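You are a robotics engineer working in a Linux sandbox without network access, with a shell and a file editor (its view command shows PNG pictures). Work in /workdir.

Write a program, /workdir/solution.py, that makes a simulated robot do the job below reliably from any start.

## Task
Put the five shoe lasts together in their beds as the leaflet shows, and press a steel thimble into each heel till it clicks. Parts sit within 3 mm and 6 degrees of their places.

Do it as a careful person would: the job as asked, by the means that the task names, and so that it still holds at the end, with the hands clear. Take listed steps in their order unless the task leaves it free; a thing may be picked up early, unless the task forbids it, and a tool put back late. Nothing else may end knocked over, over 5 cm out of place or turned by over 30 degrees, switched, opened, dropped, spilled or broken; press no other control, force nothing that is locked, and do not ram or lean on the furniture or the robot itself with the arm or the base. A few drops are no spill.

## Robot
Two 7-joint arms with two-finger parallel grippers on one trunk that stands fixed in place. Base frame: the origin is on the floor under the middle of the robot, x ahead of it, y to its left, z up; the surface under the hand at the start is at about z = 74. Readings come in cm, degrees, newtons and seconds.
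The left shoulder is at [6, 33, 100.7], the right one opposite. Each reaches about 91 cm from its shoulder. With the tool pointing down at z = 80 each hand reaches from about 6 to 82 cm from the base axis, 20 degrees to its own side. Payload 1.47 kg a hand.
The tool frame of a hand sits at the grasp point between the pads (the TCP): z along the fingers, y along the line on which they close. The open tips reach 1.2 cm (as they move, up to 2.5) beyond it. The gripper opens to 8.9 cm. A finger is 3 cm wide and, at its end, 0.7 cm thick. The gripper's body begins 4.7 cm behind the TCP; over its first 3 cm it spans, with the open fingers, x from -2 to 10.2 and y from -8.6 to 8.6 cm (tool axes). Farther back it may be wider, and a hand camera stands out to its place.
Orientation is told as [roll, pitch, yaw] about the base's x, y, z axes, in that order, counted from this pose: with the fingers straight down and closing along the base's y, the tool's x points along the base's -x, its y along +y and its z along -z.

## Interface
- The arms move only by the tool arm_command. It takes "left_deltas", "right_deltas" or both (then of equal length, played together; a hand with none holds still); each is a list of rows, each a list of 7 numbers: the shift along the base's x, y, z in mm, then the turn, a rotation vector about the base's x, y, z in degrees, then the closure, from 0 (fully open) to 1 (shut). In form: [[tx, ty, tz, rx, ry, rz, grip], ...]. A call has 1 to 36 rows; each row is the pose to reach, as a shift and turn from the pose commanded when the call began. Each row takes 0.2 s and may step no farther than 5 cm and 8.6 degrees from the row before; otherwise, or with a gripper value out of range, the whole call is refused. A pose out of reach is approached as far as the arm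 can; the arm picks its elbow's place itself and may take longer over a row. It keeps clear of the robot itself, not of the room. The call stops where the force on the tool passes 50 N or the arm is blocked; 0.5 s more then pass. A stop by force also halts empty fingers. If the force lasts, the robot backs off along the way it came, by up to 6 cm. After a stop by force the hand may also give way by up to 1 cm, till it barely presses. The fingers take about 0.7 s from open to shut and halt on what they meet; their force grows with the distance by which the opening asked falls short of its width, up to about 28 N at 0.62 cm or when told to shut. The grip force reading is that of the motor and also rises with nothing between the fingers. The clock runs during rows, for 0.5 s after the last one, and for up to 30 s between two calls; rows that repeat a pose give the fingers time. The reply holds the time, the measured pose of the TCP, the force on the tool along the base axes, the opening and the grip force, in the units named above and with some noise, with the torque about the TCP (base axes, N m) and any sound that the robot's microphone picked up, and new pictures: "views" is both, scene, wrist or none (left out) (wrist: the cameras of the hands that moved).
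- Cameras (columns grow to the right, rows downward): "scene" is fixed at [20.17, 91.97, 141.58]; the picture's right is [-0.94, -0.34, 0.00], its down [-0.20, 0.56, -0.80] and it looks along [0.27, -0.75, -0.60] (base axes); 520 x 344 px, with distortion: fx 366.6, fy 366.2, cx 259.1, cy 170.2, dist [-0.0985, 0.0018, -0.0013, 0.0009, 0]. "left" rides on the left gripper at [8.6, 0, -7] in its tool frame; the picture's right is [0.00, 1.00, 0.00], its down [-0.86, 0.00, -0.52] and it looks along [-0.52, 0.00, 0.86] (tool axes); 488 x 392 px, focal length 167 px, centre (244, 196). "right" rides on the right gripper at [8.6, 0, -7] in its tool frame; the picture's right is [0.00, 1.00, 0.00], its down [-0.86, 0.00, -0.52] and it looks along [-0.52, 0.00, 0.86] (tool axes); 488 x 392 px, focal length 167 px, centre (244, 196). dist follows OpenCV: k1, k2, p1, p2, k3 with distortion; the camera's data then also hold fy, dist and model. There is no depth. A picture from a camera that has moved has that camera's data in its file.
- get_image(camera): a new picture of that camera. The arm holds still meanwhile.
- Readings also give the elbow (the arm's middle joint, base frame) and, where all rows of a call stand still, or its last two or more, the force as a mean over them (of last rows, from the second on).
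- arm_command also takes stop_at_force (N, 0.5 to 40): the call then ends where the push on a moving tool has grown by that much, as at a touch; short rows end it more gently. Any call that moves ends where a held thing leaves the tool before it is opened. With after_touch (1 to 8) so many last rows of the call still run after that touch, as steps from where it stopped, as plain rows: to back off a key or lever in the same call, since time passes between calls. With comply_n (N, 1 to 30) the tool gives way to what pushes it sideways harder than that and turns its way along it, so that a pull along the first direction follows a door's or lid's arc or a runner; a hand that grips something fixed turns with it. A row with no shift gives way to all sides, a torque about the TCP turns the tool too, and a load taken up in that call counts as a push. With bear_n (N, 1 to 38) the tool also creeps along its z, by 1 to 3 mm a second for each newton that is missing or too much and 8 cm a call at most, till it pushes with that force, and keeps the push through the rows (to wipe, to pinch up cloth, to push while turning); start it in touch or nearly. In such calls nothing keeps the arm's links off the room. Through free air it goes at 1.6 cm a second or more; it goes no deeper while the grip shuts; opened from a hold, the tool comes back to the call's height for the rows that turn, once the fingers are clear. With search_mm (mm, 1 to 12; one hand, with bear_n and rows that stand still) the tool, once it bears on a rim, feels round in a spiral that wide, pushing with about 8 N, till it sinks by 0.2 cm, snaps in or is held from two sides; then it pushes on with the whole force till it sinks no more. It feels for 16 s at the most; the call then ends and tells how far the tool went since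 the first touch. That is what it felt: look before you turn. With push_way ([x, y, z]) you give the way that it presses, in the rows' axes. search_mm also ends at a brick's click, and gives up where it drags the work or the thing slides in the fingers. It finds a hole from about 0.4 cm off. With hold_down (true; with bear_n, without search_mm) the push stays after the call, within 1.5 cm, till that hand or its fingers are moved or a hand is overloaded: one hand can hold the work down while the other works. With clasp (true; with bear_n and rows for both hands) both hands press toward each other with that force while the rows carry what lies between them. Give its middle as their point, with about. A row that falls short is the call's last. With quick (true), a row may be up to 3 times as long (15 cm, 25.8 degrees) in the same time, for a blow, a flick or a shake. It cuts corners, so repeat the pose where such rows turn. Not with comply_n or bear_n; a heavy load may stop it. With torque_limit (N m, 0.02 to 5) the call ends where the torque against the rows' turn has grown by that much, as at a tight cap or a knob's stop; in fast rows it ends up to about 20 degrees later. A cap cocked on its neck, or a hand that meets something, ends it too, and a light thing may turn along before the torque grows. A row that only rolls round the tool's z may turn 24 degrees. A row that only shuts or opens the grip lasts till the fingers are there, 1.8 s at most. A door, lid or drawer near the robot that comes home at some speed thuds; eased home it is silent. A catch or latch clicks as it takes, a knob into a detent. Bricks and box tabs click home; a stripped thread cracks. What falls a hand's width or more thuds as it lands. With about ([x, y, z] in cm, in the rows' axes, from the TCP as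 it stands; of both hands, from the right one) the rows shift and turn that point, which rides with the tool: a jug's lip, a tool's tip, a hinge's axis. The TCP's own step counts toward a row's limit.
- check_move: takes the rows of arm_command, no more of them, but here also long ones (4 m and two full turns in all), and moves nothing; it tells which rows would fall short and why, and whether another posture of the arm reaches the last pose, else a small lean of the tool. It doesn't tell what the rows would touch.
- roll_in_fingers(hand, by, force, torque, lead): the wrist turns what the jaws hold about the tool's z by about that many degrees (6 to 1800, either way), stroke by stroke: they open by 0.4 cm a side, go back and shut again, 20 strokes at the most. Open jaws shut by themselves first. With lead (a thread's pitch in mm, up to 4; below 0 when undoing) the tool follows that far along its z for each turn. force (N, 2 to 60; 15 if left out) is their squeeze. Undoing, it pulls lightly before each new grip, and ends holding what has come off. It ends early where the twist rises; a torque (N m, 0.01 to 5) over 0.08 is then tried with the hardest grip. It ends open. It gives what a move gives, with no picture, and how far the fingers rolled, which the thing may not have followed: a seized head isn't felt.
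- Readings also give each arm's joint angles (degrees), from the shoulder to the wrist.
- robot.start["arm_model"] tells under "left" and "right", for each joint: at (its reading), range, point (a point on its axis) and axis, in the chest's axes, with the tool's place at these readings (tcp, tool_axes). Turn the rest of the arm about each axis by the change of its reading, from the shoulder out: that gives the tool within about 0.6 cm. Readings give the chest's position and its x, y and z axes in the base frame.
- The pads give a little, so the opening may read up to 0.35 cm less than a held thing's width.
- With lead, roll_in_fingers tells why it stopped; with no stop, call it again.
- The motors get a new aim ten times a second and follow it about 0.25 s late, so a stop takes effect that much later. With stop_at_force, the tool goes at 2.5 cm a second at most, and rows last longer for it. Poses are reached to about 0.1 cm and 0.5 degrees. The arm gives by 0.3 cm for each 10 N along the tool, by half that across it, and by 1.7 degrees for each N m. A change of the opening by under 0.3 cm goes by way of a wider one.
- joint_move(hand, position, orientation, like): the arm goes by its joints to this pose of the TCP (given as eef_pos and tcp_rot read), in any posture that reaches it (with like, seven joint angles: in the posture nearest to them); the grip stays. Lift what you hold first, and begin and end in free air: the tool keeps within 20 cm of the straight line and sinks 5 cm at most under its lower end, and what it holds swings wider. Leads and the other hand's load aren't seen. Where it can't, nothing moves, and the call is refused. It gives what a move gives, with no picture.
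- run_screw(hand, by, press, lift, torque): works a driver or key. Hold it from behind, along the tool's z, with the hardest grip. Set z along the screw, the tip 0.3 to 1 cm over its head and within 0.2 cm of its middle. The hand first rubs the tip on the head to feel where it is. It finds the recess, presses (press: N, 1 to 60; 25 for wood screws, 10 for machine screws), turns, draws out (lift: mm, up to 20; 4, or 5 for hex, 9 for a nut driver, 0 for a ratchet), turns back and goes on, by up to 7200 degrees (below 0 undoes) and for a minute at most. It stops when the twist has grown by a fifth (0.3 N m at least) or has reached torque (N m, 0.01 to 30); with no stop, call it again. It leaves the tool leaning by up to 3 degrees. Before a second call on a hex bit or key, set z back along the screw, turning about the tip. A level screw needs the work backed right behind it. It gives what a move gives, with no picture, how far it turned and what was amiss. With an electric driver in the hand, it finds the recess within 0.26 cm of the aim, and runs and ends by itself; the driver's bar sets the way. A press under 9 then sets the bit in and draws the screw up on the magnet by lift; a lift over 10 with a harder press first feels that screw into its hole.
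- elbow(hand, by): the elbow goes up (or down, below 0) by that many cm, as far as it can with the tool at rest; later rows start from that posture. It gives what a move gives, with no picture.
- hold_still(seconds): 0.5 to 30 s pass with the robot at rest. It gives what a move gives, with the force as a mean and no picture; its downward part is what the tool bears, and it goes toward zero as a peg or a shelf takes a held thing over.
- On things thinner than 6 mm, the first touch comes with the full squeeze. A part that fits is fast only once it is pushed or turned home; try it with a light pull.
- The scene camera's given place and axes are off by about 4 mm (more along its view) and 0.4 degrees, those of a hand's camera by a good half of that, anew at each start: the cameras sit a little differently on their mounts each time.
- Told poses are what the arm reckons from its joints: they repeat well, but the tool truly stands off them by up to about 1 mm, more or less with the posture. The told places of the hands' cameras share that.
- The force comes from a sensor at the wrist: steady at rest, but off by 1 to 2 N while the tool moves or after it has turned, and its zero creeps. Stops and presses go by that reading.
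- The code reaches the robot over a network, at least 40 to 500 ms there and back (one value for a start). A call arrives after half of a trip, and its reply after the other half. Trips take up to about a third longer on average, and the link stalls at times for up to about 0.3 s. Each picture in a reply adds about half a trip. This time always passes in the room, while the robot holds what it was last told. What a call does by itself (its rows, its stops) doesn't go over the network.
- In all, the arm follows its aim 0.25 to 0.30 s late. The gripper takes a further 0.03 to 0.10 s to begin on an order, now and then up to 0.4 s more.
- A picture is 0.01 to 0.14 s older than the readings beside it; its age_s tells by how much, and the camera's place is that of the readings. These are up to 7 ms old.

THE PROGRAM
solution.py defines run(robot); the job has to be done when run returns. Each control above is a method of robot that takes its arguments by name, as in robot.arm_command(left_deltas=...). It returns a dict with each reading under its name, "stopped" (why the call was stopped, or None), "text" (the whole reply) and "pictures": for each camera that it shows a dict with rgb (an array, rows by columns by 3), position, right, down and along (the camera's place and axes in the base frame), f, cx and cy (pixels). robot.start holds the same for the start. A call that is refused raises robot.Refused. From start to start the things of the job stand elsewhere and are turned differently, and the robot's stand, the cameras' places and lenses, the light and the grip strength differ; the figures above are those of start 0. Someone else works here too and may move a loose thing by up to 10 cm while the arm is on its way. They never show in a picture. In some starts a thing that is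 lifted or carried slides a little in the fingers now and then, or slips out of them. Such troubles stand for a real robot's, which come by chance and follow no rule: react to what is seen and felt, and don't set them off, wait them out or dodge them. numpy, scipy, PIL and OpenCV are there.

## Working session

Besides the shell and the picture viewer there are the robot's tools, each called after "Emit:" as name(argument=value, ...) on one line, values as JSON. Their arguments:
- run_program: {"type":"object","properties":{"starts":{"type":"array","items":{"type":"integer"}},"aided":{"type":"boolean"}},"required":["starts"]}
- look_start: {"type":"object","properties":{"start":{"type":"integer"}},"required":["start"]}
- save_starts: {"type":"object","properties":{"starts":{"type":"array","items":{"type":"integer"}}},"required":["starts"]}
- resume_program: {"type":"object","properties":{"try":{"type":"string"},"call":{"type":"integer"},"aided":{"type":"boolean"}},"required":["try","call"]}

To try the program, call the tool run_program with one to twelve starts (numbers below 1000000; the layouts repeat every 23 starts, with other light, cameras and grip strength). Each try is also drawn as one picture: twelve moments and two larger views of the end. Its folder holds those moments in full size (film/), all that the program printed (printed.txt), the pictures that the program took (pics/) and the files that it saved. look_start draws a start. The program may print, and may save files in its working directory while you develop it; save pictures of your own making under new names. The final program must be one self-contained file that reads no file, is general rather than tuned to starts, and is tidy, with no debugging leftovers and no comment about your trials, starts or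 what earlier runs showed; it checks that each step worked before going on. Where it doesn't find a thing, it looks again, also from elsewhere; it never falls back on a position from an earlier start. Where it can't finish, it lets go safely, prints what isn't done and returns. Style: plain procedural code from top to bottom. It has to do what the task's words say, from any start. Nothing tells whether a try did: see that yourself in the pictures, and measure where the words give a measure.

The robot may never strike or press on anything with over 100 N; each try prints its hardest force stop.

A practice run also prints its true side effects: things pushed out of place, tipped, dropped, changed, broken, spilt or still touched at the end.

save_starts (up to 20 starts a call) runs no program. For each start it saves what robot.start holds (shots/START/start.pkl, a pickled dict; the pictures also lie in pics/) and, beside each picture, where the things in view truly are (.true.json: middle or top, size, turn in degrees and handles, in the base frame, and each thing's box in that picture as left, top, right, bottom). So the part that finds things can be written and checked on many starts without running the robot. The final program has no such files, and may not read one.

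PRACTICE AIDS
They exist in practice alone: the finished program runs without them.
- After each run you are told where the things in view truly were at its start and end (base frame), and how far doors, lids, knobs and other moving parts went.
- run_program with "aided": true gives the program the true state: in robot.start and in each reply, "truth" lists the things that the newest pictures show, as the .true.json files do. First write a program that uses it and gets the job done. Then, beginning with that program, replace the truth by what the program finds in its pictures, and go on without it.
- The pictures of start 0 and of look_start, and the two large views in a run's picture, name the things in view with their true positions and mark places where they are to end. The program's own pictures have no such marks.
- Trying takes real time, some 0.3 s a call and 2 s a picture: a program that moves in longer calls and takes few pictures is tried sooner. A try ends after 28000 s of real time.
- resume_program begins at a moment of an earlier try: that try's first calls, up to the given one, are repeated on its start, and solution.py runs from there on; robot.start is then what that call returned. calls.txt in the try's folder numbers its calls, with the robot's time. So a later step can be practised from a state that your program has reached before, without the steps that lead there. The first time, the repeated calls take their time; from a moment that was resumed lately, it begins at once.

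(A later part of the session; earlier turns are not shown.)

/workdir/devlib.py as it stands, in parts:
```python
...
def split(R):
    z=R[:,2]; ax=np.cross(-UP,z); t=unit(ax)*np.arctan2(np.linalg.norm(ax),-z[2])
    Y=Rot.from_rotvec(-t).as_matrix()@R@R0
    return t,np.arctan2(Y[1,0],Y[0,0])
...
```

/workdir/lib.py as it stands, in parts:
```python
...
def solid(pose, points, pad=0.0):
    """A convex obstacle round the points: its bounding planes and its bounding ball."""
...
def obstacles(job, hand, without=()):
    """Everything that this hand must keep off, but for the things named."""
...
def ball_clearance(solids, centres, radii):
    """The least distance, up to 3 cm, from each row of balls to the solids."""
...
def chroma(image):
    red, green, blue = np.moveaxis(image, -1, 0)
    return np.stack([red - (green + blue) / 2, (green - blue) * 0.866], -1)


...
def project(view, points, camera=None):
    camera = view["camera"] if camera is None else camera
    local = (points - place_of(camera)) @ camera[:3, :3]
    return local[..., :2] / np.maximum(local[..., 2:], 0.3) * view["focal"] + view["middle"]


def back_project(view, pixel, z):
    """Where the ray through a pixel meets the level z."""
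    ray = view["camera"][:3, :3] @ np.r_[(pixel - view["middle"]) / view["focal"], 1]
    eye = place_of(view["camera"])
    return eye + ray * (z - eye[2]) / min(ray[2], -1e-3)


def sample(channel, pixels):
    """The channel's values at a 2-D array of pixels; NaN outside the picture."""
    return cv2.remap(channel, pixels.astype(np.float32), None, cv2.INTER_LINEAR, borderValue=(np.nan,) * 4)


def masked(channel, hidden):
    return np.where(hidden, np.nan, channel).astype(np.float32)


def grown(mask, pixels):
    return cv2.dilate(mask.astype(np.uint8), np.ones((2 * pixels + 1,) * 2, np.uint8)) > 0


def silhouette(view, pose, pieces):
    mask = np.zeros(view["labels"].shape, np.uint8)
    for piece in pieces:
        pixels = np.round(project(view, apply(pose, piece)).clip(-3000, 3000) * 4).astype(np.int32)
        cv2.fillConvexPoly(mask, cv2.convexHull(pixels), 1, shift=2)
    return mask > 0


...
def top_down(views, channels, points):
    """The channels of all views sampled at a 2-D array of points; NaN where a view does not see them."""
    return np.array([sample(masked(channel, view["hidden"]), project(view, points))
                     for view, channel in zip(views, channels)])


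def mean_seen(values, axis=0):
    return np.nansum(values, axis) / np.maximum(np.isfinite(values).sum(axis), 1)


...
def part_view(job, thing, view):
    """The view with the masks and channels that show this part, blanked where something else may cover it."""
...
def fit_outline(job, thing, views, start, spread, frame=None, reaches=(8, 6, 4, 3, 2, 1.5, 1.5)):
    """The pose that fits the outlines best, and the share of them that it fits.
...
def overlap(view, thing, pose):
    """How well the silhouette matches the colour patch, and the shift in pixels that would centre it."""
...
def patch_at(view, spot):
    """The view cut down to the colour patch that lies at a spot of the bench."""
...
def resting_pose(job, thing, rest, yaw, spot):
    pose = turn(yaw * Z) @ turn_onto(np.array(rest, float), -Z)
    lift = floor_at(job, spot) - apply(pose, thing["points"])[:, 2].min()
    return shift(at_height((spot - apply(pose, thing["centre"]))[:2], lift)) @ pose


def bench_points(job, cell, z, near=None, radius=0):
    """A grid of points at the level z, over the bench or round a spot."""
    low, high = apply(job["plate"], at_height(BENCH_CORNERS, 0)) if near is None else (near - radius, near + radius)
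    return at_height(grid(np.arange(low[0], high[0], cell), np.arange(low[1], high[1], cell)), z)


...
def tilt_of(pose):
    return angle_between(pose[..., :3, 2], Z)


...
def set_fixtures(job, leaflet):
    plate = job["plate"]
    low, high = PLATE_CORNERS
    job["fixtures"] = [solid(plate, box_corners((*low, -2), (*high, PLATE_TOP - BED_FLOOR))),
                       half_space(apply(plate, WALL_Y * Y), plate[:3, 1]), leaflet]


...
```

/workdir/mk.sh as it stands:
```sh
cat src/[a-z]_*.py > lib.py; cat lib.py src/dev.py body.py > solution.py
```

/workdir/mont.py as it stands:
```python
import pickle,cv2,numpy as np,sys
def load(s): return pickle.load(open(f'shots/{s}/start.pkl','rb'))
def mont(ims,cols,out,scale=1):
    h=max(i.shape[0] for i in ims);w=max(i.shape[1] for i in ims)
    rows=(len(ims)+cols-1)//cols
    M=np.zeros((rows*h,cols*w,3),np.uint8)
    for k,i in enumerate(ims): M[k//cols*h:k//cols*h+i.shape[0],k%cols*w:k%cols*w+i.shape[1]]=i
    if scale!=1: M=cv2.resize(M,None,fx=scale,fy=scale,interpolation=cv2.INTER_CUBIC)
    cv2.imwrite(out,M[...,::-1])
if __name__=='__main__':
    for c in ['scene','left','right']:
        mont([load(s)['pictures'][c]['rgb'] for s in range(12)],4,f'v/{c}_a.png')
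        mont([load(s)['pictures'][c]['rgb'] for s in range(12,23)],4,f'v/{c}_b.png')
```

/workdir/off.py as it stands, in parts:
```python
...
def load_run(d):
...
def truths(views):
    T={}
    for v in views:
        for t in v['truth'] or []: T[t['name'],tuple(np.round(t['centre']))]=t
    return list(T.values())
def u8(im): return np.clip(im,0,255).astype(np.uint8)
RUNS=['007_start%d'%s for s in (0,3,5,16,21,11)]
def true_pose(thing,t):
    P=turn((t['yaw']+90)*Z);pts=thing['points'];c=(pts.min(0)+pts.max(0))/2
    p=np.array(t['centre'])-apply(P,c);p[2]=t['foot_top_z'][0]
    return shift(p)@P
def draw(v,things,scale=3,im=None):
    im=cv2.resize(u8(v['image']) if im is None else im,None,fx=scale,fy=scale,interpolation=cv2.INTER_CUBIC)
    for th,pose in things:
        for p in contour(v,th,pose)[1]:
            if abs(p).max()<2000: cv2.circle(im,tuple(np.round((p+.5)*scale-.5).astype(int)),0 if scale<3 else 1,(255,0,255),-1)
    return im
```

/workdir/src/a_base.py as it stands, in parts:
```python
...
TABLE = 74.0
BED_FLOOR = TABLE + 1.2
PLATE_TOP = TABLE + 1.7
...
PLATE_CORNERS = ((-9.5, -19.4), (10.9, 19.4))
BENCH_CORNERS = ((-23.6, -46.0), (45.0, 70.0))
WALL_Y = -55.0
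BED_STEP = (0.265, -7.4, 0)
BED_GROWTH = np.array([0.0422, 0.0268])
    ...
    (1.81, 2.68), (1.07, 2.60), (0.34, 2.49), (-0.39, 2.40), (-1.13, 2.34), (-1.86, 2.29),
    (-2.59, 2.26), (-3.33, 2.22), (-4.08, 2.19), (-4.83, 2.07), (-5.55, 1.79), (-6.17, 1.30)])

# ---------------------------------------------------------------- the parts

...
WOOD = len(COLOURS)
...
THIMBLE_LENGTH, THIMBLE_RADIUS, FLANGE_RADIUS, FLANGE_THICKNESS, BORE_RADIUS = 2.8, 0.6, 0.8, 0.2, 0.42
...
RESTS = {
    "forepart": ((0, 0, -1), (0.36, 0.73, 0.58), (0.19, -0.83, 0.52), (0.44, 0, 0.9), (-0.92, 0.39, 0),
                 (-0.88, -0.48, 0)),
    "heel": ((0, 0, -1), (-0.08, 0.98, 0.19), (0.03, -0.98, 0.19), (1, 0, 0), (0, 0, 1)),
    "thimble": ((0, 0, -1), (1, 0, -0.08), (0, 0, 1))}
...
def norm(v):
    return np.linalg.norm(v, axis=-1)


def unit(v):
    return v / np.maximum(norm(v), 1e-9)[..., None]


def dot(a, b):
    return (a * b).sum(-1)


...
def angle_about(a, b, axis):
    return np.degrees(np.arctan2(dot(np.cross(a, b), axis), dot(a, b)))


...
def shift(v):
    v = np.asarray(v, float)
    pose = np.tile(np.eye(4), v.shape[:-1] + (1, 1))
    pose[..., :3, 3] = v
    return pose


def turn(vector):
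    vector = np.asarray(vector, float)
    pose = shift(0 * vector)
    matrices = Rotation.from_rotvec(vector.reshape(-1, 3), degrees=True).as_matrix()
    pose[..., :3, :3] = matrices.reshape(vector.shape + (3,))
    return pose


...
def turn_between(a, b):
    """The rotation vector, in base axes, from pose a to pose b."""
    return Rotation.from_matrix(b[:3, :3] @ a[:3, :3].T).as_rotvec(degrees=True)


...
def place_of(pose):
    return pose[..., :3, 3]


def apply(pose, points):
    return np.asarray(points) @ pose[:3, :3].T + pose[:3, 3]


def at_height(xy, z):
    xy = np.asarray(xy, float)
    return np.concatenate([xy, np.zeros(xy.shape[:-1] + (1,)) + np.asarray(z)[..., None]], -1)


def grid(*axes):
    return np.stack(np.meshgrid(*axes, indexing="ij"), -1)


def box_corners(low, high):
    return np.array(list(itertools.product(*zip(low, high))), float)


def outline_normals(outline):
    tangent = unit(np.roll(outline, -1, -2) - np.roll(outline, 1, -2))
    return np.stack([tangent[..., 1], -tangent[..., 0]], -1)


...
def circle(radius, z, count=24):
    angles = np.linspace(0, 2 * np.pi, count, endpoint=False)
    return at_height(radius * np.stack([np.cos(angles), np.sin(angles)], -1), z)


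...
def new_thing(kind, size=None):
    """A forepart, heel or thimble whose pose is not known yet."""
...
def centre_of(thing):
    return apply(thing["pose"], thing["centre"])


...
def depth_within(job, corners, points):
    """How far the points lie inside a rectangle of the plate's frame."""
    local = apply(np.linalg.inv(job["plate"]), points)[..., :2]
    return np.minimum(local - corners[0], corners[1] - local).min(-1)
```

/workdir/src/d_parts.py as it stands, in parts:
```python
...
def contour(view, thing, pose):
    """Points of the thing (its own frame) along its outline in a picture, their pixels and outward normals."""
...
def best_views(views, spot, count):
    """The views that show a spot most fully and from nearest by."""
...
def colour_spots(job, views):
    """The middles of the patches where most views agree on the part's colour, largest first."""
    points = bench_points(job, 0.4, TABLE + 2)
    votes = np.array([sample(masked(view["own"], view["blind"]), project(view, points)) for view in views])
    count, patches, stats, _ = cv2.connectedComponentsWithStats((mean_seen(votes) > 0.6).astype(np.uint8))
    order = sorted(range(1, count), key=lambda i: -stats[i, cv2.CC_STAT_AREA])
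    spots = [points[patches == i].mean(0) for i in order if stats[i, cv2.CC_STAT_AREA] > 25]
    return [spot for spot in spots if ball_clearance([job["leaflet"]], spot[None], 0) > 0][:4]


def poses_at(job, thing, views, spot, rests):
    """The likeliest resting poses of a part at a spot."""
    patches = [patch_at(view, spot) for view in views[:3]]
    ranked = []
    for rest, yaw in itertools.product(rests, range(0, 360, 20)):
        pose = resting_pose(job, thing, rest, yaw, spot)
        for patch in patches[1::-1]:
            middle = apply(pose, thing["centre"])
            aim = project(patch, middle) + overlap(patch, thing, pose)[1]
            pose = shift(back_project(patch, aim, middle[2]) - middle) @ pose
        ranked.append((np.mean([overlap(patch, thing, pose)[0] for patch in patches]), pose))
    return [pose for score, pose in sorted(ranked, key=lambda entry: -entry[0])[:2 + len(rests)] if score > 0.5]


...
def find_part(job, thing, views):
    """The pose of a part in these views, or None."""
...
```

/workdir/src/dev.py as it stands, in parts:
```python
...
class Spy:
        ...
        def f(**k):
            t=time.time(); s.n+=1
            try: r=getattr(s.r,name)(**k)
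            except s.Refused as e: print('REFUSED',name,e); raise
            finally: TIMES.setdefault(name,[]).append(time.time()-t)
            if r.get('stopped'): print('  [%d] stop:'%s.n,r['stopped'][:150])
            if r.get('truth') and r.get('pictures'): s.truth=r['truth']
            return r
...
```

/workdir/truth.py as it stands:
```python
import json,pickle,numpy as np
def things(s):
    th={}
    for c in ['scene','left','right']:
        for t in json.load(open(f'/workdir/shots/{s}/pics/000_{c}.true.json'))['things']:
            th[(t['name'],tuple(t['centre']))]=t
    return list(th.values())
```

```bash
cd /workdir && cat > src/e_small.py <<'E'
# ---------------------------------------------------------------- finding thimbles, the leaflet and other things

def edge_map(views, points, steepest=0.6):
    """For a level grid, the edges that the views agree on, as complex numbers with twice the edge normal's angle.

    Also gives the share of the views that show a colour or wood there."""
    cell = norm(points[1, 0] - points[0, 0])
    total, coloured, weights = 0j, 0, 0
    for view in views:
        pixels = project(view, points)
        parts = grown((view["labels"] >= 0) & (view["labels"] != WOOD) & (norm(chroma(view["image"])) > 30), 1)
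        level = sample(masked(np.log(view["image"] + 20), (view["hidden"] | parts)[..., None]), pixels)
        rows, columns = np.gradient(cv2.GaussianBlur(level, (0, 0), 0.08 / cell), cell, axis=(0, 1))
        slope = rows + 1j * columns
        edge = slope.mean(-1) ** 2 + 4 * (slope[..., 2] - slope[..., 0]) ** 2
        weight = np.isfinite(edge) * np.clip((unit(place_of(view["camera"]) - points)[..., 2] - steepest) / 0.2, 0, 1)
        edge = np.nan_to_num(edge)
        total, weights = total + weight * edge / (abs(edge) + 0.06), weights + weight
        coloured = coloured + weight * (sample((view["labels"] >= 0).astype(np.float32), pixels) > 0.5)
    return total / np.maximum(weights, 1), coloured / np.maximum(weights, 1e-3)


def correlate(values, kernel):
    """The real part of the correlation of two complex maps."""
    return sum(cv2.filter2D(part(values).astype(np.float32), -1, part(kernel).astype(np.float32),
                            borderType=cv2.BORDER_CONSTANT) for part in (np.real, np.imag))


def kernel_plane(half, cell):
    steps = np.arange(-round(half / cell), round(half / cell) + 1) * cell
    return steps[:, None] + 1j * steps


def mean_kernel(mask):
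    return mask / mask.sum()


def find_leaflet(job, views):
    """The leaflet as an obstacle, from the straight edge at its foot; None if it is not seen."""
    cell = 0.15
    points = apply(job["plate"], at_height(grid(np.arange(12, 40, cell), np.arange(-44, 44, cell)), TABLE - BED_FLOOR))
    edges, _ = edge_map(views, points, 0.4)
    best, pose = 0.25, None
    for yaw in np.arange(-12, 12.1, 0.5):
        spin = np.exp(1j * np.radians(yaw))
        plane = kernel_plane(26, cell) / spin
        line, within = abs(plane.real) < 0.2, abs(plane.imag) < LEAFLET_WIDTH / 2
        kernel = mean_kernel(line & within) - 0.3 * mean_kernel(line & ~within)
        score = correlate(edges, (kernel - mean_kernel(within & (abs(plane.real + 1.4) < 0.8))) * spin ** 2)
        if score.max() > best:
            best, pose = score.max(), shift(points[np.unravel_index(score.argmax(), score.shape)]) @ turn(yaw * Z)
    job["leaflet_fit"] = best, pose
    corners = [(x, side * LEAFLET_WIDTH / 2, z) for x, z in LEAFLET_PROFILE for side in (1, -1)]
    return None if pose is None else solid(pose, corners, 0.3)


def thimble_scores(views, floor_points):
    """Yields how well the edges match a standing thimble, and one lying along each heading, at each grid point."""
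    cell = norm(floor_points[1, 0] - floor_points[0, 0])
    plane = kernel_plane(3, cell)
    ring = (abs(plane) > 0.25) & (abs(plane) < FLANGE_RADIUS + 0.1)
    edges, coloured = edge_map(views, floor_points + THIMBLE_LENGTH * Z)
    yield None, 1.6 * correlate(edges, mean_kernel(ring) * np.exp(2j * np.angle(plane))) - correlate(
        coloured, mean_kernel(abs(plane) < 0.7))
    edges, coloured = edge_map(views, floor_points + (THIMBLE_RADIUS + 0.2) * Z)
    for heading in range(0, 180, 10):
        spin = np.exp(1j * np.radians(heading))
        along, aside = (plane / spin).real, abs((plane / spin).imag)
        body = (abs(along) < 1.2) & (aside < 0.7)
        zones = [body, (abs(along) < 1.2) & (abs(aside - 1.5) < 0.4)]
        zones += [(abs(along - end) < 0.5) & (aside < 0.7) for end in (-2.3, 2.3)]
        inside, *outside = (correlate(edges, -mean_kernel(zone) * spin ** 2) for zone in zones)
        yield heading, inside - np.maximum(np.max(outside, 0), 0) - correlate(coloured, mean_kernel(body & (aside < 0.4)))


def thimble_guesses(job, views, near=None, radius=0):
    """Scores and rough poses of what look like loose thimbles, best first."""
    model, guesses = new_thing("thimble"), []
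    for floor in (TABLE, PLATE_TOP - 0.2):
        points = bench_points(job, 0.125, floor, near, radius)
        on_plate = depth_within(job, PLATE_CORNERS, points)
        usable = (on_plate < -0.5) & (depth_within(job, BENCH_CORNERS, points) > 0) if floor == TABLE else on_plate > -0.5
        if not usable.any():
            continue
        left, top, width, height = cv2.boundingRect(grown(usable, 20).astype(np.uint8))
        points, usable = (values[top:top + height, left:left + width] for values in (points, usable))
        headings, scores = zip(*thimble_scores(views, points))
        best = np.max(scores, 0) * usable
        for row, column in np.argwhere((best > 0.15) & (best == cv2.dilate(best, np.ones((15, 15))))):
            heading = headings[np.argmax([score[row, column] for score in scores])]
            pose = resting_pose(job, model, RESTS["thimble"][heading is not None], heading or 0, points[row, column])
            guesses.append((best[row, column], pose))
    return sorted(guesses, key=lambda guess: -guess[0])


E
python - <<'E'
import re
s=open('/workdir/src/a_base.py').read()
s=s.replace("BED_STEP = ","LEAFLET_WIDTH = 42.0\nLEAFLET_PROFILE = ((0, 0), (13.5, 26.5), (19.3, 0))\nBED_STEP = ")
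s=s.replace("BENCH_CORNERS = ((-23.6, -46.0), (45.0, 70.0))","BENCH_CORNERS = ((-23.6, -46.0), (38.0, 64.0))")
open('/workdir/src/a_base.py','w').write(s)
E
cat > t3.py <<'E'
from off import *
from truth import things
for r in RUNS:
    job,V=load_run(r);T=truths(V);V=[v for v in V if v['tag'] in('sweep','cal')]
    t=time.time();job['leaflet']=find_leaflet(job,V);b,p=job['leaflet_fit']
    L=[t for t in T+things(int(r.split('start')[1])) if t['name']=='leaflet' and t['centre'][1]<40][:1]
    print(r,'leaflet',round(b,2),apply(p,[9.65,0,0]),angle_about(X,p[:3,0],Z),[(l['centre'],l['yaw']+90) for l in L],round(time.time()-t,1))
    t=time.time();G=thimble_guesses(job,V);print(time.time()-t)
    C=np.array([t['centre'] for t in T if 'steel' in t['name']])
    for s,p in G[:9]:
        c=apply(p,[0,0,1.4]);d=norm(C-c).min()
        print('   %.2f'%s,c,c-place_of(job['plate']),round(tilt_of(p)),'%.2f'%d,'OK' if d<1 else '')
E
python t3.py
```

```text
007_start0 leaflet 0.63 [91.07  2.22 74.  ] 3.5 [([90.8, 2.2, 87.3], 3.0)] 1.5
7.048049211502075
   1.29 [42.11 15.91 75.4 ] [-15.47  12.94   0.2 ] 0 0.01 OK
   1.18 [37.36 -6.09 75.4 ] [-20.22  -9.06   0.2 ] 0 0.10 OK
   1.14 [39.24 32.16 75.4 ] [-18.35  29.19   0.2 ] 0 0.06 OK
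   1.07 [40.11 26.28 75.4 ] [-17.47  23.31   0.2 ] 0 0.09 OK
   0.52 [ 68.26 -26.36  74.71] [ 10.68 -29.33  -0.49] 85 36.98 
   0.51 [ 44.26 -15.97  74.71] [-13.32 -18.94  -0.49] 85 12.12 
   0.50 [38.39 -1.59 74.71] [-19.2   -4.56  -0.49] 85 0.42 OK
   0.48 [84.49  4.53 75.4 ] [26.9   1.56  0.2 ] 0 43.88 
   0.48 [42.36 14.28 75.4 ] [-15.22  11.31   0.2 ] 0 1.64 
007_start3 leaflet 0.52 [101.41   7.3   74.  ] -0.5 [] 1.4
7.08964729309082
   1.25 [83.21  6.46 75.4 ] [15.6  -1.54  0.2 ] 0 0.04 OK
   1.21 [47.83  1.59 75.4 ] [-19.78  -6.41   0.2 ] 0 0.04 OK
   1.14 [45.71 19.46 75.4 ] [-21.9   11.46   0.2 ] 0 0.04 OK
   1.12 [47.21  8.09 75.4 ] [-20.4    0.09   0.2 ] 0 0.02 OK
   1.05 [48.58 25.96 75.4 ] [-19.03  17.96   0.2 ] 0 0.04 OK
   0.54 [94.58 24.21 75.4 ] [26.97 16.21  0.2 ] 0 21.05 
   0.50 [93.46 21.34 75.4 ] [25.85 13.34  0.2 ] 0 18.04 
   0.45 [81.96  5.71 75.4 ] [14.35 -2.29  0.2 ] 0 1.47 
   0.44 [46.58 18.09 75.4 ] [-21.03  10.09   0.2 ] 0 1.67 
007_start5 leaflet 0.49 [101.04  17.    74.  ] -3.0000000000000004 [([100.8, 17.0, 87.3], -3.0)] 1.4
6.760357141494751
   1.22 [46.83  0.49 75.4 ] [-20.74  -7.56   0.2 ] 0 0.04 OK
   1.21 [62.96 33.61 75.4 ] [-4.61 25.57  0.2 ] 0 0.04 OK
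   1.21 [46.96 20.24 75.4 ] [-20.61  12.19   0.2 ] 0 0.06 OK
   1.20 [83.33 15.11 75.4 ] [15.76  7.07  0.2 ] 0 0.07 OK
   0.55 [56.3  14.7  74.71] [-11.27   6.66  -0.49] 85 0.32 OK
   0.49 [52.36 -5.39 74.71] [-15.21 -13.43  -0.49] 85 8.13 
   0.43 [94.83 20.24 75.4 ] [27.26 12.19  0.2 ] 0 12.53 
   0.39 [95.58 21.86 75.4 ] [28.01 13.82  0.2 ] 0 13.93 
   0.38 [94.02 32.28 74.71] [26.45 24.24 -0.49] 85 20.21 
007_start16 leaflet 0.61 [90.97 -0.23 74.  ] 1.5000000000000002 [([90.6, -0.2, 87.3], 1.0)] 1.3
6.6113362312316895
   1.25 [ 64.24 -24.71  75.4 ] [  6.62 -27.68   0.2 ] 0 0.04 OK
   1.10 [36.74  8.41 75.4 ] [-20.88   5.45   0.2 ] 0 0.04 OK
   1.07 [36.11  0.54 75.4 ] [-21.5   -2.43   0.2 ] 0 0.06 OK
   1.04 [38.11 11.79 75.4 ] [-19.5    8.82   0.2 ] 0 0.02 OK
   0.53 [46.27 13.13 74.71] [-11.34  10.17  -0.49] 85 0.47 OK
   0.50 [83.49 16.91 75.4 ] [25.87 13.95  0.2 ] 0 37.44 
   0.48 [84.49  2.29 75.4 ] [26.87 -0.68  0.2 ] 0 33.77 
   0.45 [82.49 13.66 75.4 ] [24.87 10.7   0.2 ] 0 36.30 
   0.43 [38.61 10.54 75.4 ] [-19.     7.57   0.2 ] 0 1.36 
007_start21 leaflet 0.61 [102.33  15.68  74.  ] -0.5 [([101.9, 15.6, 87.3], -1.0)] 1.2
6.710204839706421
   1.18 [68.51 35.04 75.4 ] [ 0.86 27.08  0.2 ] 0 0.12 OK
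   1.12 [53.51 26.67 75.4 ] [-14.14  18.7    0.2 ] 0 0.07 OK
   1.12 [57.64 -3.08 75.4 ] [-10.01 -11.05   0.2 ] 0 0.04 OK
   1.08 [57.26 31.42 75.4 ] [-10.39  23.45   0.2 ] 0 0.09 OK
   0.60 [94.39 29.79 75.4 ] [26.74 21.83  0.2 ] 0 26.51 
   0.51 [52.29 -5.46 74.71] [-15.36 -13.42  -0.49] 85 5.85 
   0.50 [95.51 32.92 75.4 ] [27.86 24.95  0.2 ] 0 27.19 
   0.41 [95.89 34.19 74.71] [28.24 26.23 -0.49] 85 27.51 
   0.39 [ 52.41 -14.08  74.71] [-15.24 -22.05  -0.49] 85 12.16 
007_start11 leaflet 0.61 [95.67  6.25 74.  ] 3.0000000000000004 [([95.3, 6.2, 87.3], 3.0)] 1.2
6.878937244415283
   1.14 [46.63 26.44 75.4 ] [-16.    18.45   0.2 ] 0 0.06 OK
   1.14 [80.13 -4.68 75.4 ] [ 17.5  -12.68   0.2 ] 0 0.09 OK
   1.14 [51.38  7.19 75.4 ] [-11.25  -0.8    0.2 ] 0 0.02 OK
   1.07 [ 72.76 -13.93  75.4 ] [ 10.13 -21.93   0.2 ] 0 0.05 OK
   0.87 [44.51 38.94 75.4 ] [-18.12  30.95   0.2 ] 0 0.06 OK
   0.49 [47.28 -5.43 74.71] [-15.35 -13.43  -0.49] 85 13.30 
   0.49 [54.01 21.82 77.1 ] [-8.62 13.82  1.9 ] 0 8.93 
   0.48 [55.16 27.93 74.71] [-7.47 19.93 -0.49] 85 8.71 
   0.47 [79.66 -0.06 74.71] [17.03 -8.05 -0.49] 85 4.62 
```

```bash
cd /workdir && cat > t4.py <<'E'
from off import *
ims=[]
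for r in ['007_start0','007_start5','007_start16']:
    job,V=load_run(r);T=[t for t in truths(V) if 'steel' in t['name'] and t['tilt']>5][0];print(T)
    c=np.array(T['centre']);V=[v for v in V if v['tag']!='start']
    V=sorted([v for v in V if (abs(project(v,c)-[244,130])<[235,125]).all()],key=lambda v:norm(place_of(v['camera'])-c))[:9]
    pts=bench_points(job,.03,74.7,c,3)[:200,:200]
    R=[sample(v['image'],project(v,pts)) for v in V]
    row=[u8(np.nan_to_num(a))[::-1,::-1] for a in [mean_seen(np.array(R))]+R]
    ims+=row+[row[0]*0]*(10-len(row))
mont(ims,10,'v/a.png')
E
python t4.py
```

```text
{'name': 'steel thimble', 'centre': [38.8, -1.5, 74.7], 'size': [1.6, 1.6, 2.8], 'yaw': 96.0, 'tilt': 85, 'foot_top_z': [73.6, 75.8]}
{'name': 'steel thimble', 'centre': [56.6, 14.6, 74.7], 'size': [1.6, 1.6, 2.8], 'yaw': 78.0, 'tilt': 85, 'foot_top_z': [73.6, 75.8]}
{'name': 'steel thimble', 'centre': [46.2, 13.6, 74.7], 'size': [1.6, 1.6, 2.8], 'yaw': 85.0, 'tilt': 85, 'foot_top_z': [73.6, 75.8]}
```

View /workdir/v/a.png

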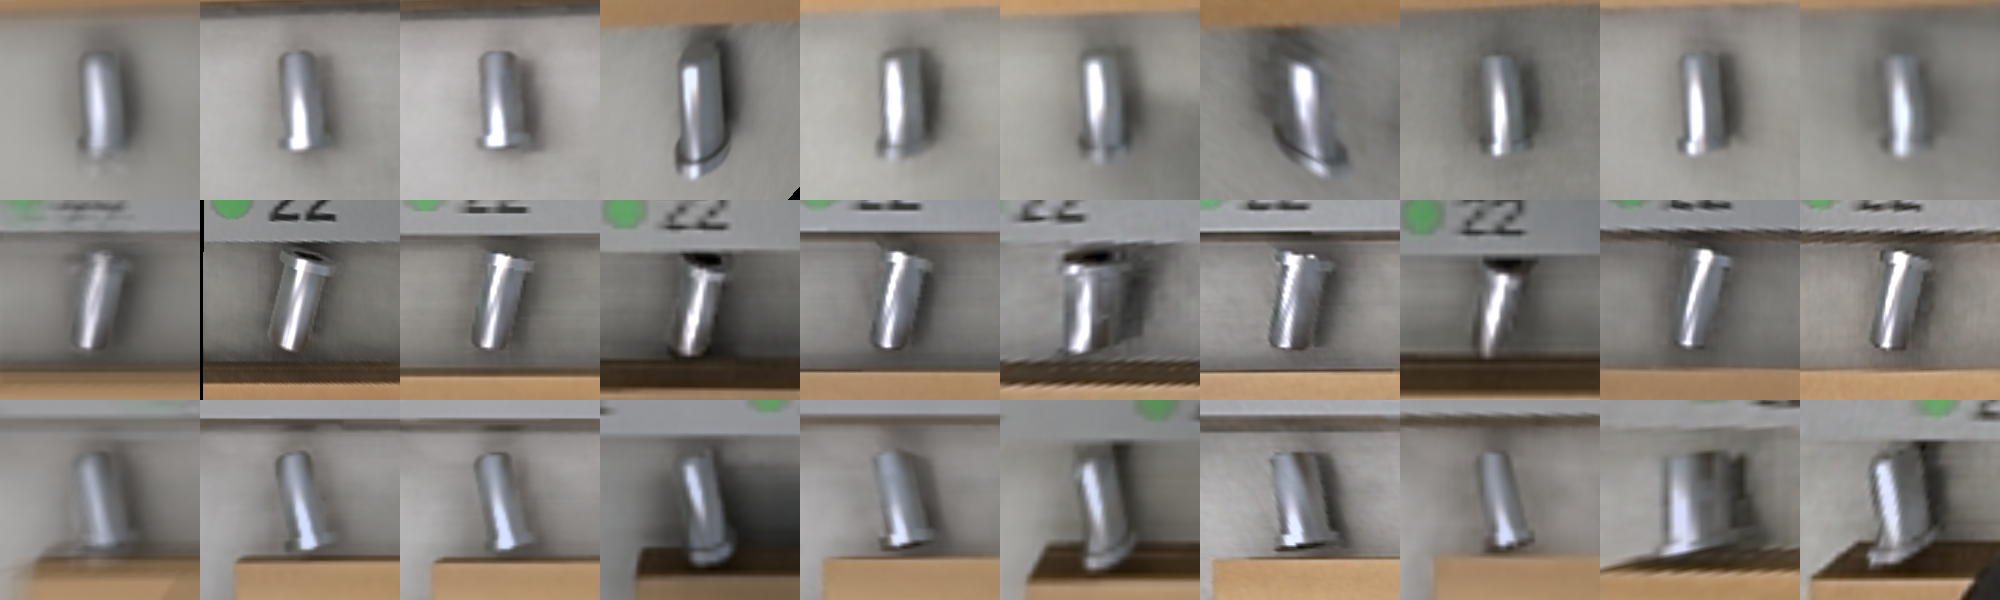

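```bash
cd /workdir && cat > src/e_small.py <<'E'
# ---------------------------------------------------------------- finding the leaflet, other things and thimbles

def fused_maps(views, points, flattest=0.6):
    """What the views agree on at a level grid: edges, the sheen of steel, and the share that shows colour or wood.

    An edge is a complex number at twice the angle of its normal."""
    cell = norm(points[1, 0] - points[0, 0])
    edges, sheen, coloured, weights = np.zeros((4,) + points.shape[:2])
    for view in views:
        pixels = project(view, points)
        parts = grown((view["labels"] >= 0) & (view["labels"] != WOOD) & (norm(chroma(view["image"])) > 30), 1)
        level = sample(masked(np.log(view["image"] + 20), (view["hidden"] | parts)[..., None]), pixels)
        rows, columns = np.gradient(cv2.GaussianBlur(level, (0, 0), 0.08 / cell), cell, axis=(0, 1))
        slope = rows + 1j * columns
        edge = slope.mean(-1) ** 2 + 4 * (slope[..., 2] - slope[..., 0]) ** 2
        steepness = unit(place_of(view["camera"]) - points)[..., 2]
        weight = np.isfinite(edge) * np.clip((steepness - flattest) / 0.2, 0, 1)
        edge = np.nan_to_num(edge)
        edges = edges + weight * edge / (abs(edge) + 0.06)
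        sheen += weight * np.nan_to_num(3 * level[..., 2] - 2 * level[..., 1])
        coloured += weight * (sample((view["labels"] >= 0).astype(np.float32), pixels) > 0.5)
        weights += weight
    return edges / np.maximum(weights, 1), sheen / np.maximum(weights, 1e-3), coloured / np.maximum(weights, 1e-3)


def correlate(values, kernel):
    """The real part of a map's correlation with a kernel."""
    return sum(cv2.filter2D(part(values).astype(np.float32), -1, part(kernel).astype(np.float32),
                            borderType=cv2.BORDER_CONSTANT)
               for part in ((np.real, np.imag) if np.iscomplexobj(values) else (np.real,)))


def kernel_plane(half, cell):
    steps = np.arange(-round(half / cell), round(half / cell) + 1) * cell
    return steps[:, None] + 1j * steps


def mean_kernel(mask):
    return mask / mask.sum()


def find_leaflet(job, views):
    """The leaflet's pose, from the straight edge at its foot, or None."""
    cell = 0.15
    behind_plate = at_height(grid(np.arange(12, 40, cell), np.arange(-44, 44, cell)), TABLE - BED_FLOOR)
    points = apply(job["plate"], behind_plate)
    edges = fused_maps(views, points, 0.4)[0]
    best, pose = 0.25, None
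    for yaw in np.arange(-12, 12.1, 0.5):
        spin = np.exp(1j * np.radians(yaw))
        plane = kernel_plane(26, cell) / spin
        line, within = abs(plane.real) < 0.2, abs(plane.imag) < LEAFLET[0, 1]
        kernel = mean_kernel(line & within) - 0.3 * mean_kernel(line & ~within)
        score = correlate(edges, (kernel - mean_kernel(within & (abs(plane.real + 1.4) < 0.8))) * spin ** 2)
        if score.max() > best:
            middle = behind_plate[np.unravel_index(score.argmax(), score.shape)]
            best, pose = score.max(), job["plate"] @ shift(middle) @ turn(yaw * Z)
    return pose


def find_clutter(job, views):
    """Obstacles round the thimble block and all else of wood or colour that is no part of a last."""
    points = bench_points(job, 0.1, TABLE + BLOCK_HEIGHT)
    channels = []
    for view in views:
        known = silhouette(view, job["leaflet"], [LEAFLET])
        for thing in job["things"]:
            if thing["pose"] is not None:
                known |= grown(silhouette(view, thing["pose"], thing["pieces"]), 3)
        channels.append(masked(view["labels"] >= 0, known))
    filled = mean_seen(top_down(views, channels, points)) > 0.75
    filled &= (depth_within(job, PLATE_CORNERS, points) < -0.5) & (depth_within(job, BENCH_CORNERS, points) > 1)
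    filled = cv2.morphologyEx(filled.astype(np.uint8), cv2.MORPH_CLOSE, np.ones((5, 5)))
    clutter = []
    for outline in cv2.findContours(filled, cv2.RETR_EXTERNAL, cv2.CHAIN_APPROX_NONE)[0]:
        (x, y), size, yaw = cv2.minAreaRect(points[outline[:, 0, 1], outline[:, 0, 0], :2].astype(np.float32))
        if min(size) > 1.8:
            margin, height = (0, BLOCK_HEIGHT) if max(size) > 15 else (0.6, 3.2)
            half = np.divide(size, 2) + margin
            clutter.append(solid(shift((x, y, TABLE)) @ turn(yaw * Z), box_corners((*-half, 0), (*half, height))))
    return clutter


def thimble_scores(views, floor_points):
    """Yields how much each grid point looks like a standing thimble, and like one lying along each heading."""
    plane = kernel_plane(3, norm(floor_points[1, 0] - floor_points[0, 0]))
    ring = mean_kernel((abs(plane) > 0.25) & (abs(plane) < FLANGE_RADIUS + 0.1)) * np.exp(2j * np.angle(plane))
    edges, _, coloured = fused_maps(views, floor_points + THIMBLE_LENGTH * Z)
    yield None, 2.2 * correlate(edges, ring) - correlate(coloured, mean_kernel(abs(plane) < 0.7)) - 0.5
    edges, sheen, coloured = fused_maps(views, floor_points + (THIMBLE_RADIUS + 0.2) * Z)
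    for heading in range(0, 180, 10):
        spin = np.exp(1j * np.radians(heading))
        along, aside = (plane / spin).real, (plane / spin).imag
        zones = ((0, 1.2, 0, 0.35), (0, 1, 0.8, 0.2), (0, 1, -0.8, 0.2), (1.8, 0.3, 0, 0.35), (-1.8, 0.3, 0, 0.35))
        zones = [mean_kernel((abs(along - x) < length) & (abs(aside - y) < width)) for x, length, y, width in zones]
        middle, left, right, front, back = (correlate(sheen, zone) for zone in zones)
        ridge = np.minimum(middle - np.maximum(left, right), 2 * (middle - (front + back) / 2))
        grain = correlate(edges, -mean_kernel((abs(along) < 1.2) & (abs(aside) < 0.7)) * spin ** 2)
        yield heading, 2 * np.sqrt(np.clip(ridge, 0, 0.4)) * grain - 2 * correlate(coloured, zones[0])


def thimble_guesses(job, views, near=None, radius=0):
    """Scores and rough poses of what look like loose thimbles, best first."""
    model, guesses = new_thing("thimble"), []
    solids = obstacles(job, None, [thing for thing in job["things"] if thing["kind"] == "thimble"])
    for floor in (TABLE, PLATE_TOP - 0.2):
        points = bench_points(job, 0.125, floor, near, radius)
        on_plate = depth_within(job, PLATE_CORNERS, points) > -0.5
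        usable = (on_plate == (floor > TABLE)) & (depth_within(job, BENCH_CORNERS, points) > 0)
        if not usable.any():
            continue
        left, top, width, height = cv2.boundingRect(grown(usable, 20).astype(np.uint8))
        points, usable = (values[top:top + height, left:left + width] for values in (points, usable))
        headings, scores = zip(*thimble_scores(views, points))
        best = np.max(scores, 0) * usable
        for row, column in np.argwhere((best > 0.2) & (best == cv2.dilate(best, np.ones((15, 15))))):
            heading = headings[np.argmax([score[row, column] for score in scores])]
            pose = resting_pose(job, model, RESTS["thimble"][heading is not None], heading or 0, points[row, column])
            if ball_clearance(solids, apply(pose, model["centre"])[None], 0) > 0.2:
                guesses.append((best[row, column], pose))
    return sorted(guesses, key=lambda guess: -guess[0])


def thimble_marks(view, thing, pose):
    """Points and normals of a thimble's outline, and of the rims of the end that faces the camera."""
    points, _, normals = contour(view, thing, pose)
    eye = apply(np.linalg.inv(pose), place_of(view["camera"]))
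    rims = [circle(THIMBLE_RADIUS, 0, 16)] if unit(eye)[2] < -0.4 else []
    if unit(eye - THIMBLE_LENGTH * Z)[2] > 0.4:
        rims = [circle(FLANGE_RADIUS, THIMBLE_LENGTH), circle(BORE_RADIUS, THIMBLE_LENGTH, 16)]
    return np.concatenate([points] + rims), np.concatenate(
        [normals] + [outline_normals(project(view, apply(pose, rim))) for rim in rims])


def fit_thimble(thing, views, start, freedoms, frame=None):
    """The pose near the start with the clearest edges on the thimble's marks, and their clarity from 0 to 1.

    Each freedom is the largest change (shifts and turns in the given frame) to try along one direction."""
    frame = shift(apply(start, thing["centre"])) if frame is None else frame
    slopes = []
    for view in views:
        level = cv2.GaussianBlur(np.log(view["image"] + 20), (0, 0), 0.6)
        level = np.dstack([level.mean(2), 2 * (level[..., 2] - level[..., 1])])
        slopes.append(masked(np.dstack(np.gradient(level, axis=(1, 0))), view["hidden"][..., None]))
    values, pose, clarity = np.zeros(6), start, 0
    for scale, count in ((1, 15), (0.2, 7), (0.06, 7)):
        tries = grid(*[np.linspace(-scale, scale, count)] * len(freedoms)).reshape(-1, len(freedoms))
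        tries = values + tries @ np.array(freedoms, float)
        poses = frame @ shift(tries[:, :3]) @ turn(tries[:, 3:]) @ np.linalg.inv(frame) @ start
        scores = []
        for view, slope in zip(views, slopes):
            points, normals = thimble_marks(view, thing, pose)
            seen = sample(slope, project(view, points @ poses[:, :3, :3].transpose(0, 2, 1) + place_of(poses)[:, None]))
            square = norm(seen[..., :2] * normals[:, :1] + seen[..., 2:] * normals[:, 1:]) ** 2
            whole = dot(seen, seen)
            scores.append((1.5 * square - 0.5 * whole) / (whole + 0.04 * np.sqrt(whole) + 1e-9))
        scores = mean_seen(np.concatenate(scores, 1), 1)
        values, pose, clarity = tries[scores.argmax()], poses[scores.argmax()], scores.max()
    return pose, clarity


def refine_thimble(job, thing, views, rough):
    """A resting thimble's pose, with its flange at the end where it fits better, and the fit's clarity."""
    spot = apply(rough, thing["centre"])
    heading = angle_about(X, rough[:3, 2] * (1, 1, 0), Z)
    if abs(tilt_of(rough) - 90) < 45:
        starts, freedoms = ((1, heading), (1, heading + 180)), np.diag([0.6, 0.6, 0, 0, 0, 20])[[0, 1, 5]]
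    else:
        starts, freedoms = ((0, 0), (2, 0)), np.diag([0.5, 0.5, 0, 0, 0, 0])[:2]
    fits = [fit_thimble(thing, views, resting_pose(job, thing, RESTS["thimble"][rest], yaw, spot), freedoms)
            for rest, yaw in starts]
    thing["quality"] = [fit[1] for fit in fits]
    return max(fits, key=lambda fit: fit[1])


E
python - <<'E'
def rep(f,a,b):
    s=open('/workdir/src/'+f).read();assert a in s,a;open('/workdir/src/'+f,'w').write(s.replace(a,b))
rep('a_base.py',"LEAFLET_WIDTH = 42.0\nLEAFLET_PROFILE = ((0, 0), (13.5, 26.5), (19.3, 0))\n","")
rep('a_base.py',"# ---------------------------------------------------------------- the parts","BLOCK_HEIGHT = 1.6\nLEAFLET = np.array([(x, y, z) for x, z in ((-0.3, 0), (13.2, 26.5), (19, 0)) for y in (21, -21)])\n\n# ---------------------------------------------------------------- the parts")
rep('a_base.py',"(-6.17, 1.30)])\n\n","(-6.17, 1.30)])\n")
rep('d_parts.py','ball_clearance([job["leaflet"]], spot[None], 0)','ball_clearance([solid(job["leaflet"], LEAFLET)], spot[None], 0)')
rep('d_parts.py','pose = shift(back_project(patch, aim, middle[2]) - middle) @ pose','pose = resting_pose(job, thing, rest, yaw, back_project(patch, aim, middle[2]))')
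E
cat > rep.py <<'E'
def rep(f,a,b):
    p=f if f.startswith('/') else '/workdir/src/'+f
    s=open(p).read();assert s.count(a)==1,(s.count(a),a);open(p,'w').write(s.replace(a,b))
E
cat > t3.py <<'E'
from off import *
import sys
for r in sys.argv[1:] or RUNS:
    job,V0=load_run(r);T=truths(V0);V=[v for v in V0 if v['tag'] in('sweep','cal')];N={t['name'].replace(' last',''):t for t in T}
    job['leaflet']=find_leaflet(job,V);set_fixtures(job,solid(job['leaflet'],LEAFLET,.3));print(r)
    for th in job['things']:
        t=time.time();th['pose']=find_part(job,th,V);tp=true_pose(th,N[th['name']])
        if th['pose'] is None: print('  ',th['name'],'NONE',np.array(th['quality']));continue
        e=centre_of(th)-apply(tp,th['centre'])
        if norm(e)>.12 or th['quality'][0]<.85 or len(th['quality'])>10: print('  ',th['name'],e,turn_between(tp,th['pose']),np.array(th['quality'])[:6],round(time.time()-t,1))
    job['clutter']=find_clutter(job,V);print('   clutter',[(list(np.round(c[2]-place_of(job['plate']),2)[:2].tolist()),round(float(c[3]),2)) for c in job['clutter']])
    G=thimble_guesses(job,V)
    C=np.array([t['centre'] for t in T if 'steel' in t['name']]);th=new_thing('thimble')
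    for s,p in G[:8]:
        p,q=refine_thimble(job,th,best_views(V,place_of(p),4),p)
        c=apply(p,[0,0,1.4]);d=norm(C-c).min()
        print('   %.2f'%s,np.array(th['quality']),c-place_of(job['plate']),p[:3,2],'%.2f'%d,'OK' if d<1 else '')
E
python t3.py
```

```text
007_start0
   yellow forepart [ 0.05 -0.02 -0.17] [-0.04  0.04  0.51] [0.95 0.95 0.95 0.78 0.77 0.77] 1.6
   orange forepart [-0.06 -0.1   0.  ] [-0.   -0.   -0.34] [0.83 0.83 0.83 0.6  0.3  0.25] 0.7
   clutter [([4.46, 56.81], 5.69), ([-5.43, 55.57], 4.79), ([-12.8, 55.87], 3.49), ([-13.83, -5.54], 12.67)]
   1.27 [0.7 0.5] [-15.46  12.92   0.2 ] [0. 0. 1.] 0.03 OK
   1.12 [0.59 0.52] [-20.27  -9.08   0.2 ] [0. 0. 1.] 0.14 OK
   1.07 [0.67 0.54] [-18.37  29.24   0.2 ] [0. 0. 1.] 0.01 OK
   1.00 [0.32 0.43] [-18.88  -4.84  -0.49] [-0.99 -0.1   0.08] 0.38 OK
   0.97 [0.67 0.57] [-17.41  23.3    0.2 ] [0. 0. 1.] 0.04 OK
   0.60 [0.3 0.3] [ -8.5  -14.31   1.21] [0.13 0.99 0.08] 12.89 
   0.45 [0.17 0.25] [ -8.52 -11.51   1.21] [ 0.04 -1.    0.08] 11.99 
   0.45 [0.28 0.28] [-7.57 14.5   1.21] [-0.26  0.96  0.08] 8.14 
007_start3
   yellow forepart [-0.   -0.02  0.  ] [-0.    0.    0.14] [0.82 0.82 0.82 0.6  0.32 0.32] 0.7
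   orange forepart [ 0.02 -0.03 -0.06] [ 0.03  0.17 -0.29] [0.8  0.8  0.8  0.79 0.79 0.79] 1.5
   clutter [([4.49, 56.73], 5.33), ([-5.4, 55.44], 4.61), ([-13.13, 56.3], 3.42), ([-15.08, -0.09], 12.53)]
   1.21 [0.55 0.53] [15.6  -1.54  0.2 ] [0. 0. 1.] 0.04 OK
   1.16 [0.58 0.44] [-19.77  -6.38   0.2 ] [0. 0. 1.] 0.05 OK
   1.07 [0.62 0.51] [-21.91  11.56   0.2 ] [0. 0. 1.] 0.06 OK
   1.04 [0.59 0.48] [-20.41   0.09   0.2 ] [0. 0. 1.] 0.01 OK
   0.94 [0.57 0.46] [-18.99  18.02   0.2 ] [0. 0. 1.] 0.03 OK
   0.45 [0.3  0.27] [-7.79  0.45  1.21] [0.06 0.99 0.08] 12.67 
   0.45 [0.23 0.23] [-7.02  6.76  1.21] [-0.28  0.96  0.08] 14.99 
   0.42 [0.36 0.35] [ -8.14 -14.36   1.21] [-0.12  0.99  0.08] 14.17 
007_start5
   yellow forepart [-0.13  0.08  0.  ] [ 0.   -0.   -0.38] [0.94 0.94 0.94 0.6  0.31 0.29] 0.7
   clutter [([4.46, 56.74], 5.65), ([-5.45, 55.49], 5.02), ([-12.76, 55.74], 3.48), ([-15.04, -0.06], 12.58)]
   1.17 [0.7  0.56] [-20.76  -7.53   0.2 ] [0. 0. 1.] 0.02 OK
   1.16 [0.68 0.57] [-4.62 25.58  0.2 ] [0. 0. 1.] 0.06 OK
   1.16 [0.7  0.56] [-20.65  12.24   0.2 ] [0. 0. 1.] 0.11 OK
   1.15 [0.6 0.5] [15.81  7.13  0.2 ] [0. 0. 1.] 0.07 OK
   0.84 [0.49 0.53] [-10.99   6.63  -0.49] [ 0.97 -0.22  0.08] 0.08 OK
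   0.53 [0.29 0.28] [-7.61 14.58  1.21] [-0.28  0.96  0.08] 8.86 
   0.50 [0.29 0.28] [-7.87  7.11  1.21] [-0.03  1.    0.08] 3.59 
   0.44 [0.31 0.34] [ -7.67 -14.39   1.21] [ 0.25 -0.96  0.08] 14.82 
007_start16
   yellow forepart [-0.07 -0.03  0.  ] [ 0.   -0.   -0.03] [0.81 0.81 0.6  0.3  0.29 0.27] 0.7
   orange forepart [ 0.02 -0.02 -0.1 ] [0.16 0.5  0.51] [0.62 0.62 0.61 0.61 0.61 0.61] 1.6
   red heel [-0.06 -0.05 -0.  ] [ 0.   -0.    0.32] [0.77 0.76 0.6  0.57 0.54 0.51] 0.9
   clutter [([4.38, 56.68], 5.63), ([-5.7, 55.55], 4.58), ([-12.67, 55.69], 3.43), ([-15.07, -0.05], 12.6)]
   1.21 [0.63 0.53] [  6.62 -27.7    0.2 ] [0. 0. 1.] 0.05 OK
   1.01 [0.61 0.45] [-20.87   5.39   0.2 ] [0. 0. 1.] 0.07 OK
   0.97 [0.65 0.48] [-21.54  -2.44   0.2 ] [0. 0. 1.] 0.08 OK
   0.94 [0.62 0.51] [-19.5   8.8   0.2] [0. 0. 1.] 0.04 OK
   0.80 [0.47 0.53] [-11.47  10.6   -0.49] [-0.97 -0.23  0.08] 0.07 OK
   0.49 [0.29 0.27] [-7.62 14.52  1.21] [-0.28  0.96  0.08] 5.69 
   0.49 [0.23 0.25] [-8.41  6.96  1.21] [ 0.4  -0.91  0.08] 5.04 
   0.45 [0.39 0.3 ] [-8.09 14.6   1.21] [-0.02  1.    0.08] 5.45 
007_start21
   orange forepart [-0.05 -0.05  0.  ] [-0.    0.    0.09] [0.84 0.84 0.84 0.6  0.38 0.38] 0.8
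   red heel NONE [0.6  0.59 0.59 0.59 0.47 0.47 0.46 0.44 0.41 0.36 0.32]
   clutter [([4.46, 56.8], 5.45), ([-5.46, 55.61], 4.61), ([-12.81, 55.7], 3.45), ([-15.06, -0.1], 12.53), ([-14.41, -41.71], 5.24)]
   1.12 [0.63 0.54] [ 0.8  27.07  0.2 ] [0. 0. 1.] 0.06 OK
   1.05 [0.66 0.52] [-14.16  18.64   0.2 ] [0. 0. 1.] 0.01 OK
   1.04 [0.6  0.47] [-10.01 -11.11   0.2 ] [0. 0. 1.] 0.06 OK
   0.99 [0.63 0.51] [-10.35  23.51   0.2 ] [0. 0. 1.] 0.02 OK
   0.47 [0.27 0.35] [-8.73  6.73  1.21] [ 0.41 -0.91  0.08] 2.47 
   0.47 [0.29 0.33] [ -7.68 -14.39   1.21] [ 0.26 -0.96  0.08] 4.21 
   0.45 [0.31 0.25] [ -8.56 -14.24   1.21] [0.13 0.99 0.08] 3.65 
   0.38 [0.21 0.22] [ -5.59 -13.34   1.21] [-0.42 -0.9   0.08] 5.11 
007_start11
   orange forepart NONE [0.6  0.4  0.4  0.4  0.39 0.39 0.39 0.37 0.35 0.35 0.34 0.33 0.32 0.32 0.28 0.28 0.28 0.25 0.21 0.21 0.21 0.2  0.18]
   clutter [([4.35, 56.4], 5.42), ([-5.38, 53.17], 3.45), ([-7.89, 44.87], 6.41), ([-12.75, 55.73], 3.29), ([-15.05, -0.0], 12.53)]
   1.07 [0.65 0.51] [-15.98  18.46   0.2 ] [0. 0. 1.] 0.07 OK
   1.07 [0.6  0.56] [ 17.51 -12.66   0.2 ] [0. 0. 1.] 0.08 OK
   1.06 [0.58 0.39] [-11.21  -0.81   0.2 ] [0. 0. 1.] 0.03 OK
   0.97 [0.58 0.52] [ 10.18 -21.95   0.2 ] [0. 0. 1.] 0.05 OK
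   0.69 [0.58 0.5 ] [-18.08  31.01   0.2 ] [0. 0. 1.] 0.06 OK
   0.42 [0.29 0.31] [ -7.57 -14.38   1.21] [ 0.34 -0.94  0.08] 14.10 
   0.40 [0.18 0.2 ] [ 12.31 -43.93  -0.49] [ 0.54 -0.84  0.08] 22.14 
   0.40 [0.24 0.23] [-7.04  6.67  1.21] [-0.31  0.95  0.08] 8.62 
```

```bash
cd /workdir && cat > t5.py <<'E'
from off import *
import sys
PAL=np.array([[255,255,0],[0,255,0],[255,128,0],[0,0,255],[255,0,0],[150,120,80],[60,60,60]],np.uint8)
ims=[]
for r,name in [('007_start11','orange forepart'),('007_start16','orange forepart'),('007_start21','red heel'),('007_start0','yellow forepart')]:
    job,V0=load_run(r);T=truths(V0);V=[v for v in V0 if v['tag'] in('sweep','cal')];N={t['name'].replace(' last',''):t for t in T}
    th=[t for t in job['things'] if t['name']==name][0];tp=true_pose(th,N[name]);c=apply(tp,th['centre'])
    B=best_views([part_view(job,th,v) for v in V],c,4)
    p,s=fit_outline(job,th,B,tp,(2,2,1e-3,1e-2,1e-2,20));print(r,name,s,[round(overlap(patch_at(v,c),th,p)[0],2) for v in B],N[name])
    for v in B:
        u=project(v,c);im=draw(v,[(th,p)],2)
        ims.append(cv2.getRectSubPix(im,(240,240),tuple(u*2)))
        ims.append(cv2.getRectSubPix(cv2.resize(PAL[v['labels']],None,fx=2,fy=2,interpolation=0),(240,240),tuple(u*2)))
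mont(ims,8,'v/a.png')
E
python t5.py
```

```text
007_start11 orange forepart 0.9730639730639731 [np.float64(0.62), np.float64(0.69), np.float64(0.47), np.float64(0.61)] {'name': 'orange last forepart', 'centre': [54.4, 53.1, 76.7], 'size': [5.5, 9.7, 5.5], 'yaw': 96.0, 'tilt': 0, 'foot_top_z': [74.0, 79.5]}
007_start16 orange forepart 0.9517241379310345 [np.float64(0.81), np.float64(0.65), np.float64(0.64), np.float64(0.73)] {'name': 'orange last forepart', 'centre': [55.3, 47.8, 76.7], 'size': [5.5, 9.7, 5.5], 'yaw': 59.0, 'tilt': 0, 'foot_top_z': [74.0, 79.5]}
007_start21 red heel 0.8571428571428571 [np.float64(0.51), np.float64(0.85), np.float64(0.63), np.float64(0.8)] {'name': 'red last heel', 'centre': [53.4, -33.8, 76.8], 'size': [4.7, 7.1, 5.6], 'yaw': 162.0, 'tilt': 0, 'foot_top_z': [74.0, 79.6]}
007_start0 yellow forepart 0.7801608579088471 [np.float64(0.93), np.float64(0.89), np.float64(0.89), np.float64(0.86)] {'name': 'yellow last forepart', 'centre': [74.2, 13.6, 76.7], 'size': [5.2, 8.9, 5.5], 'yaw': -166.0, 'tilt': 0, 'foot_top_z': [74.0, 79.5]}
```

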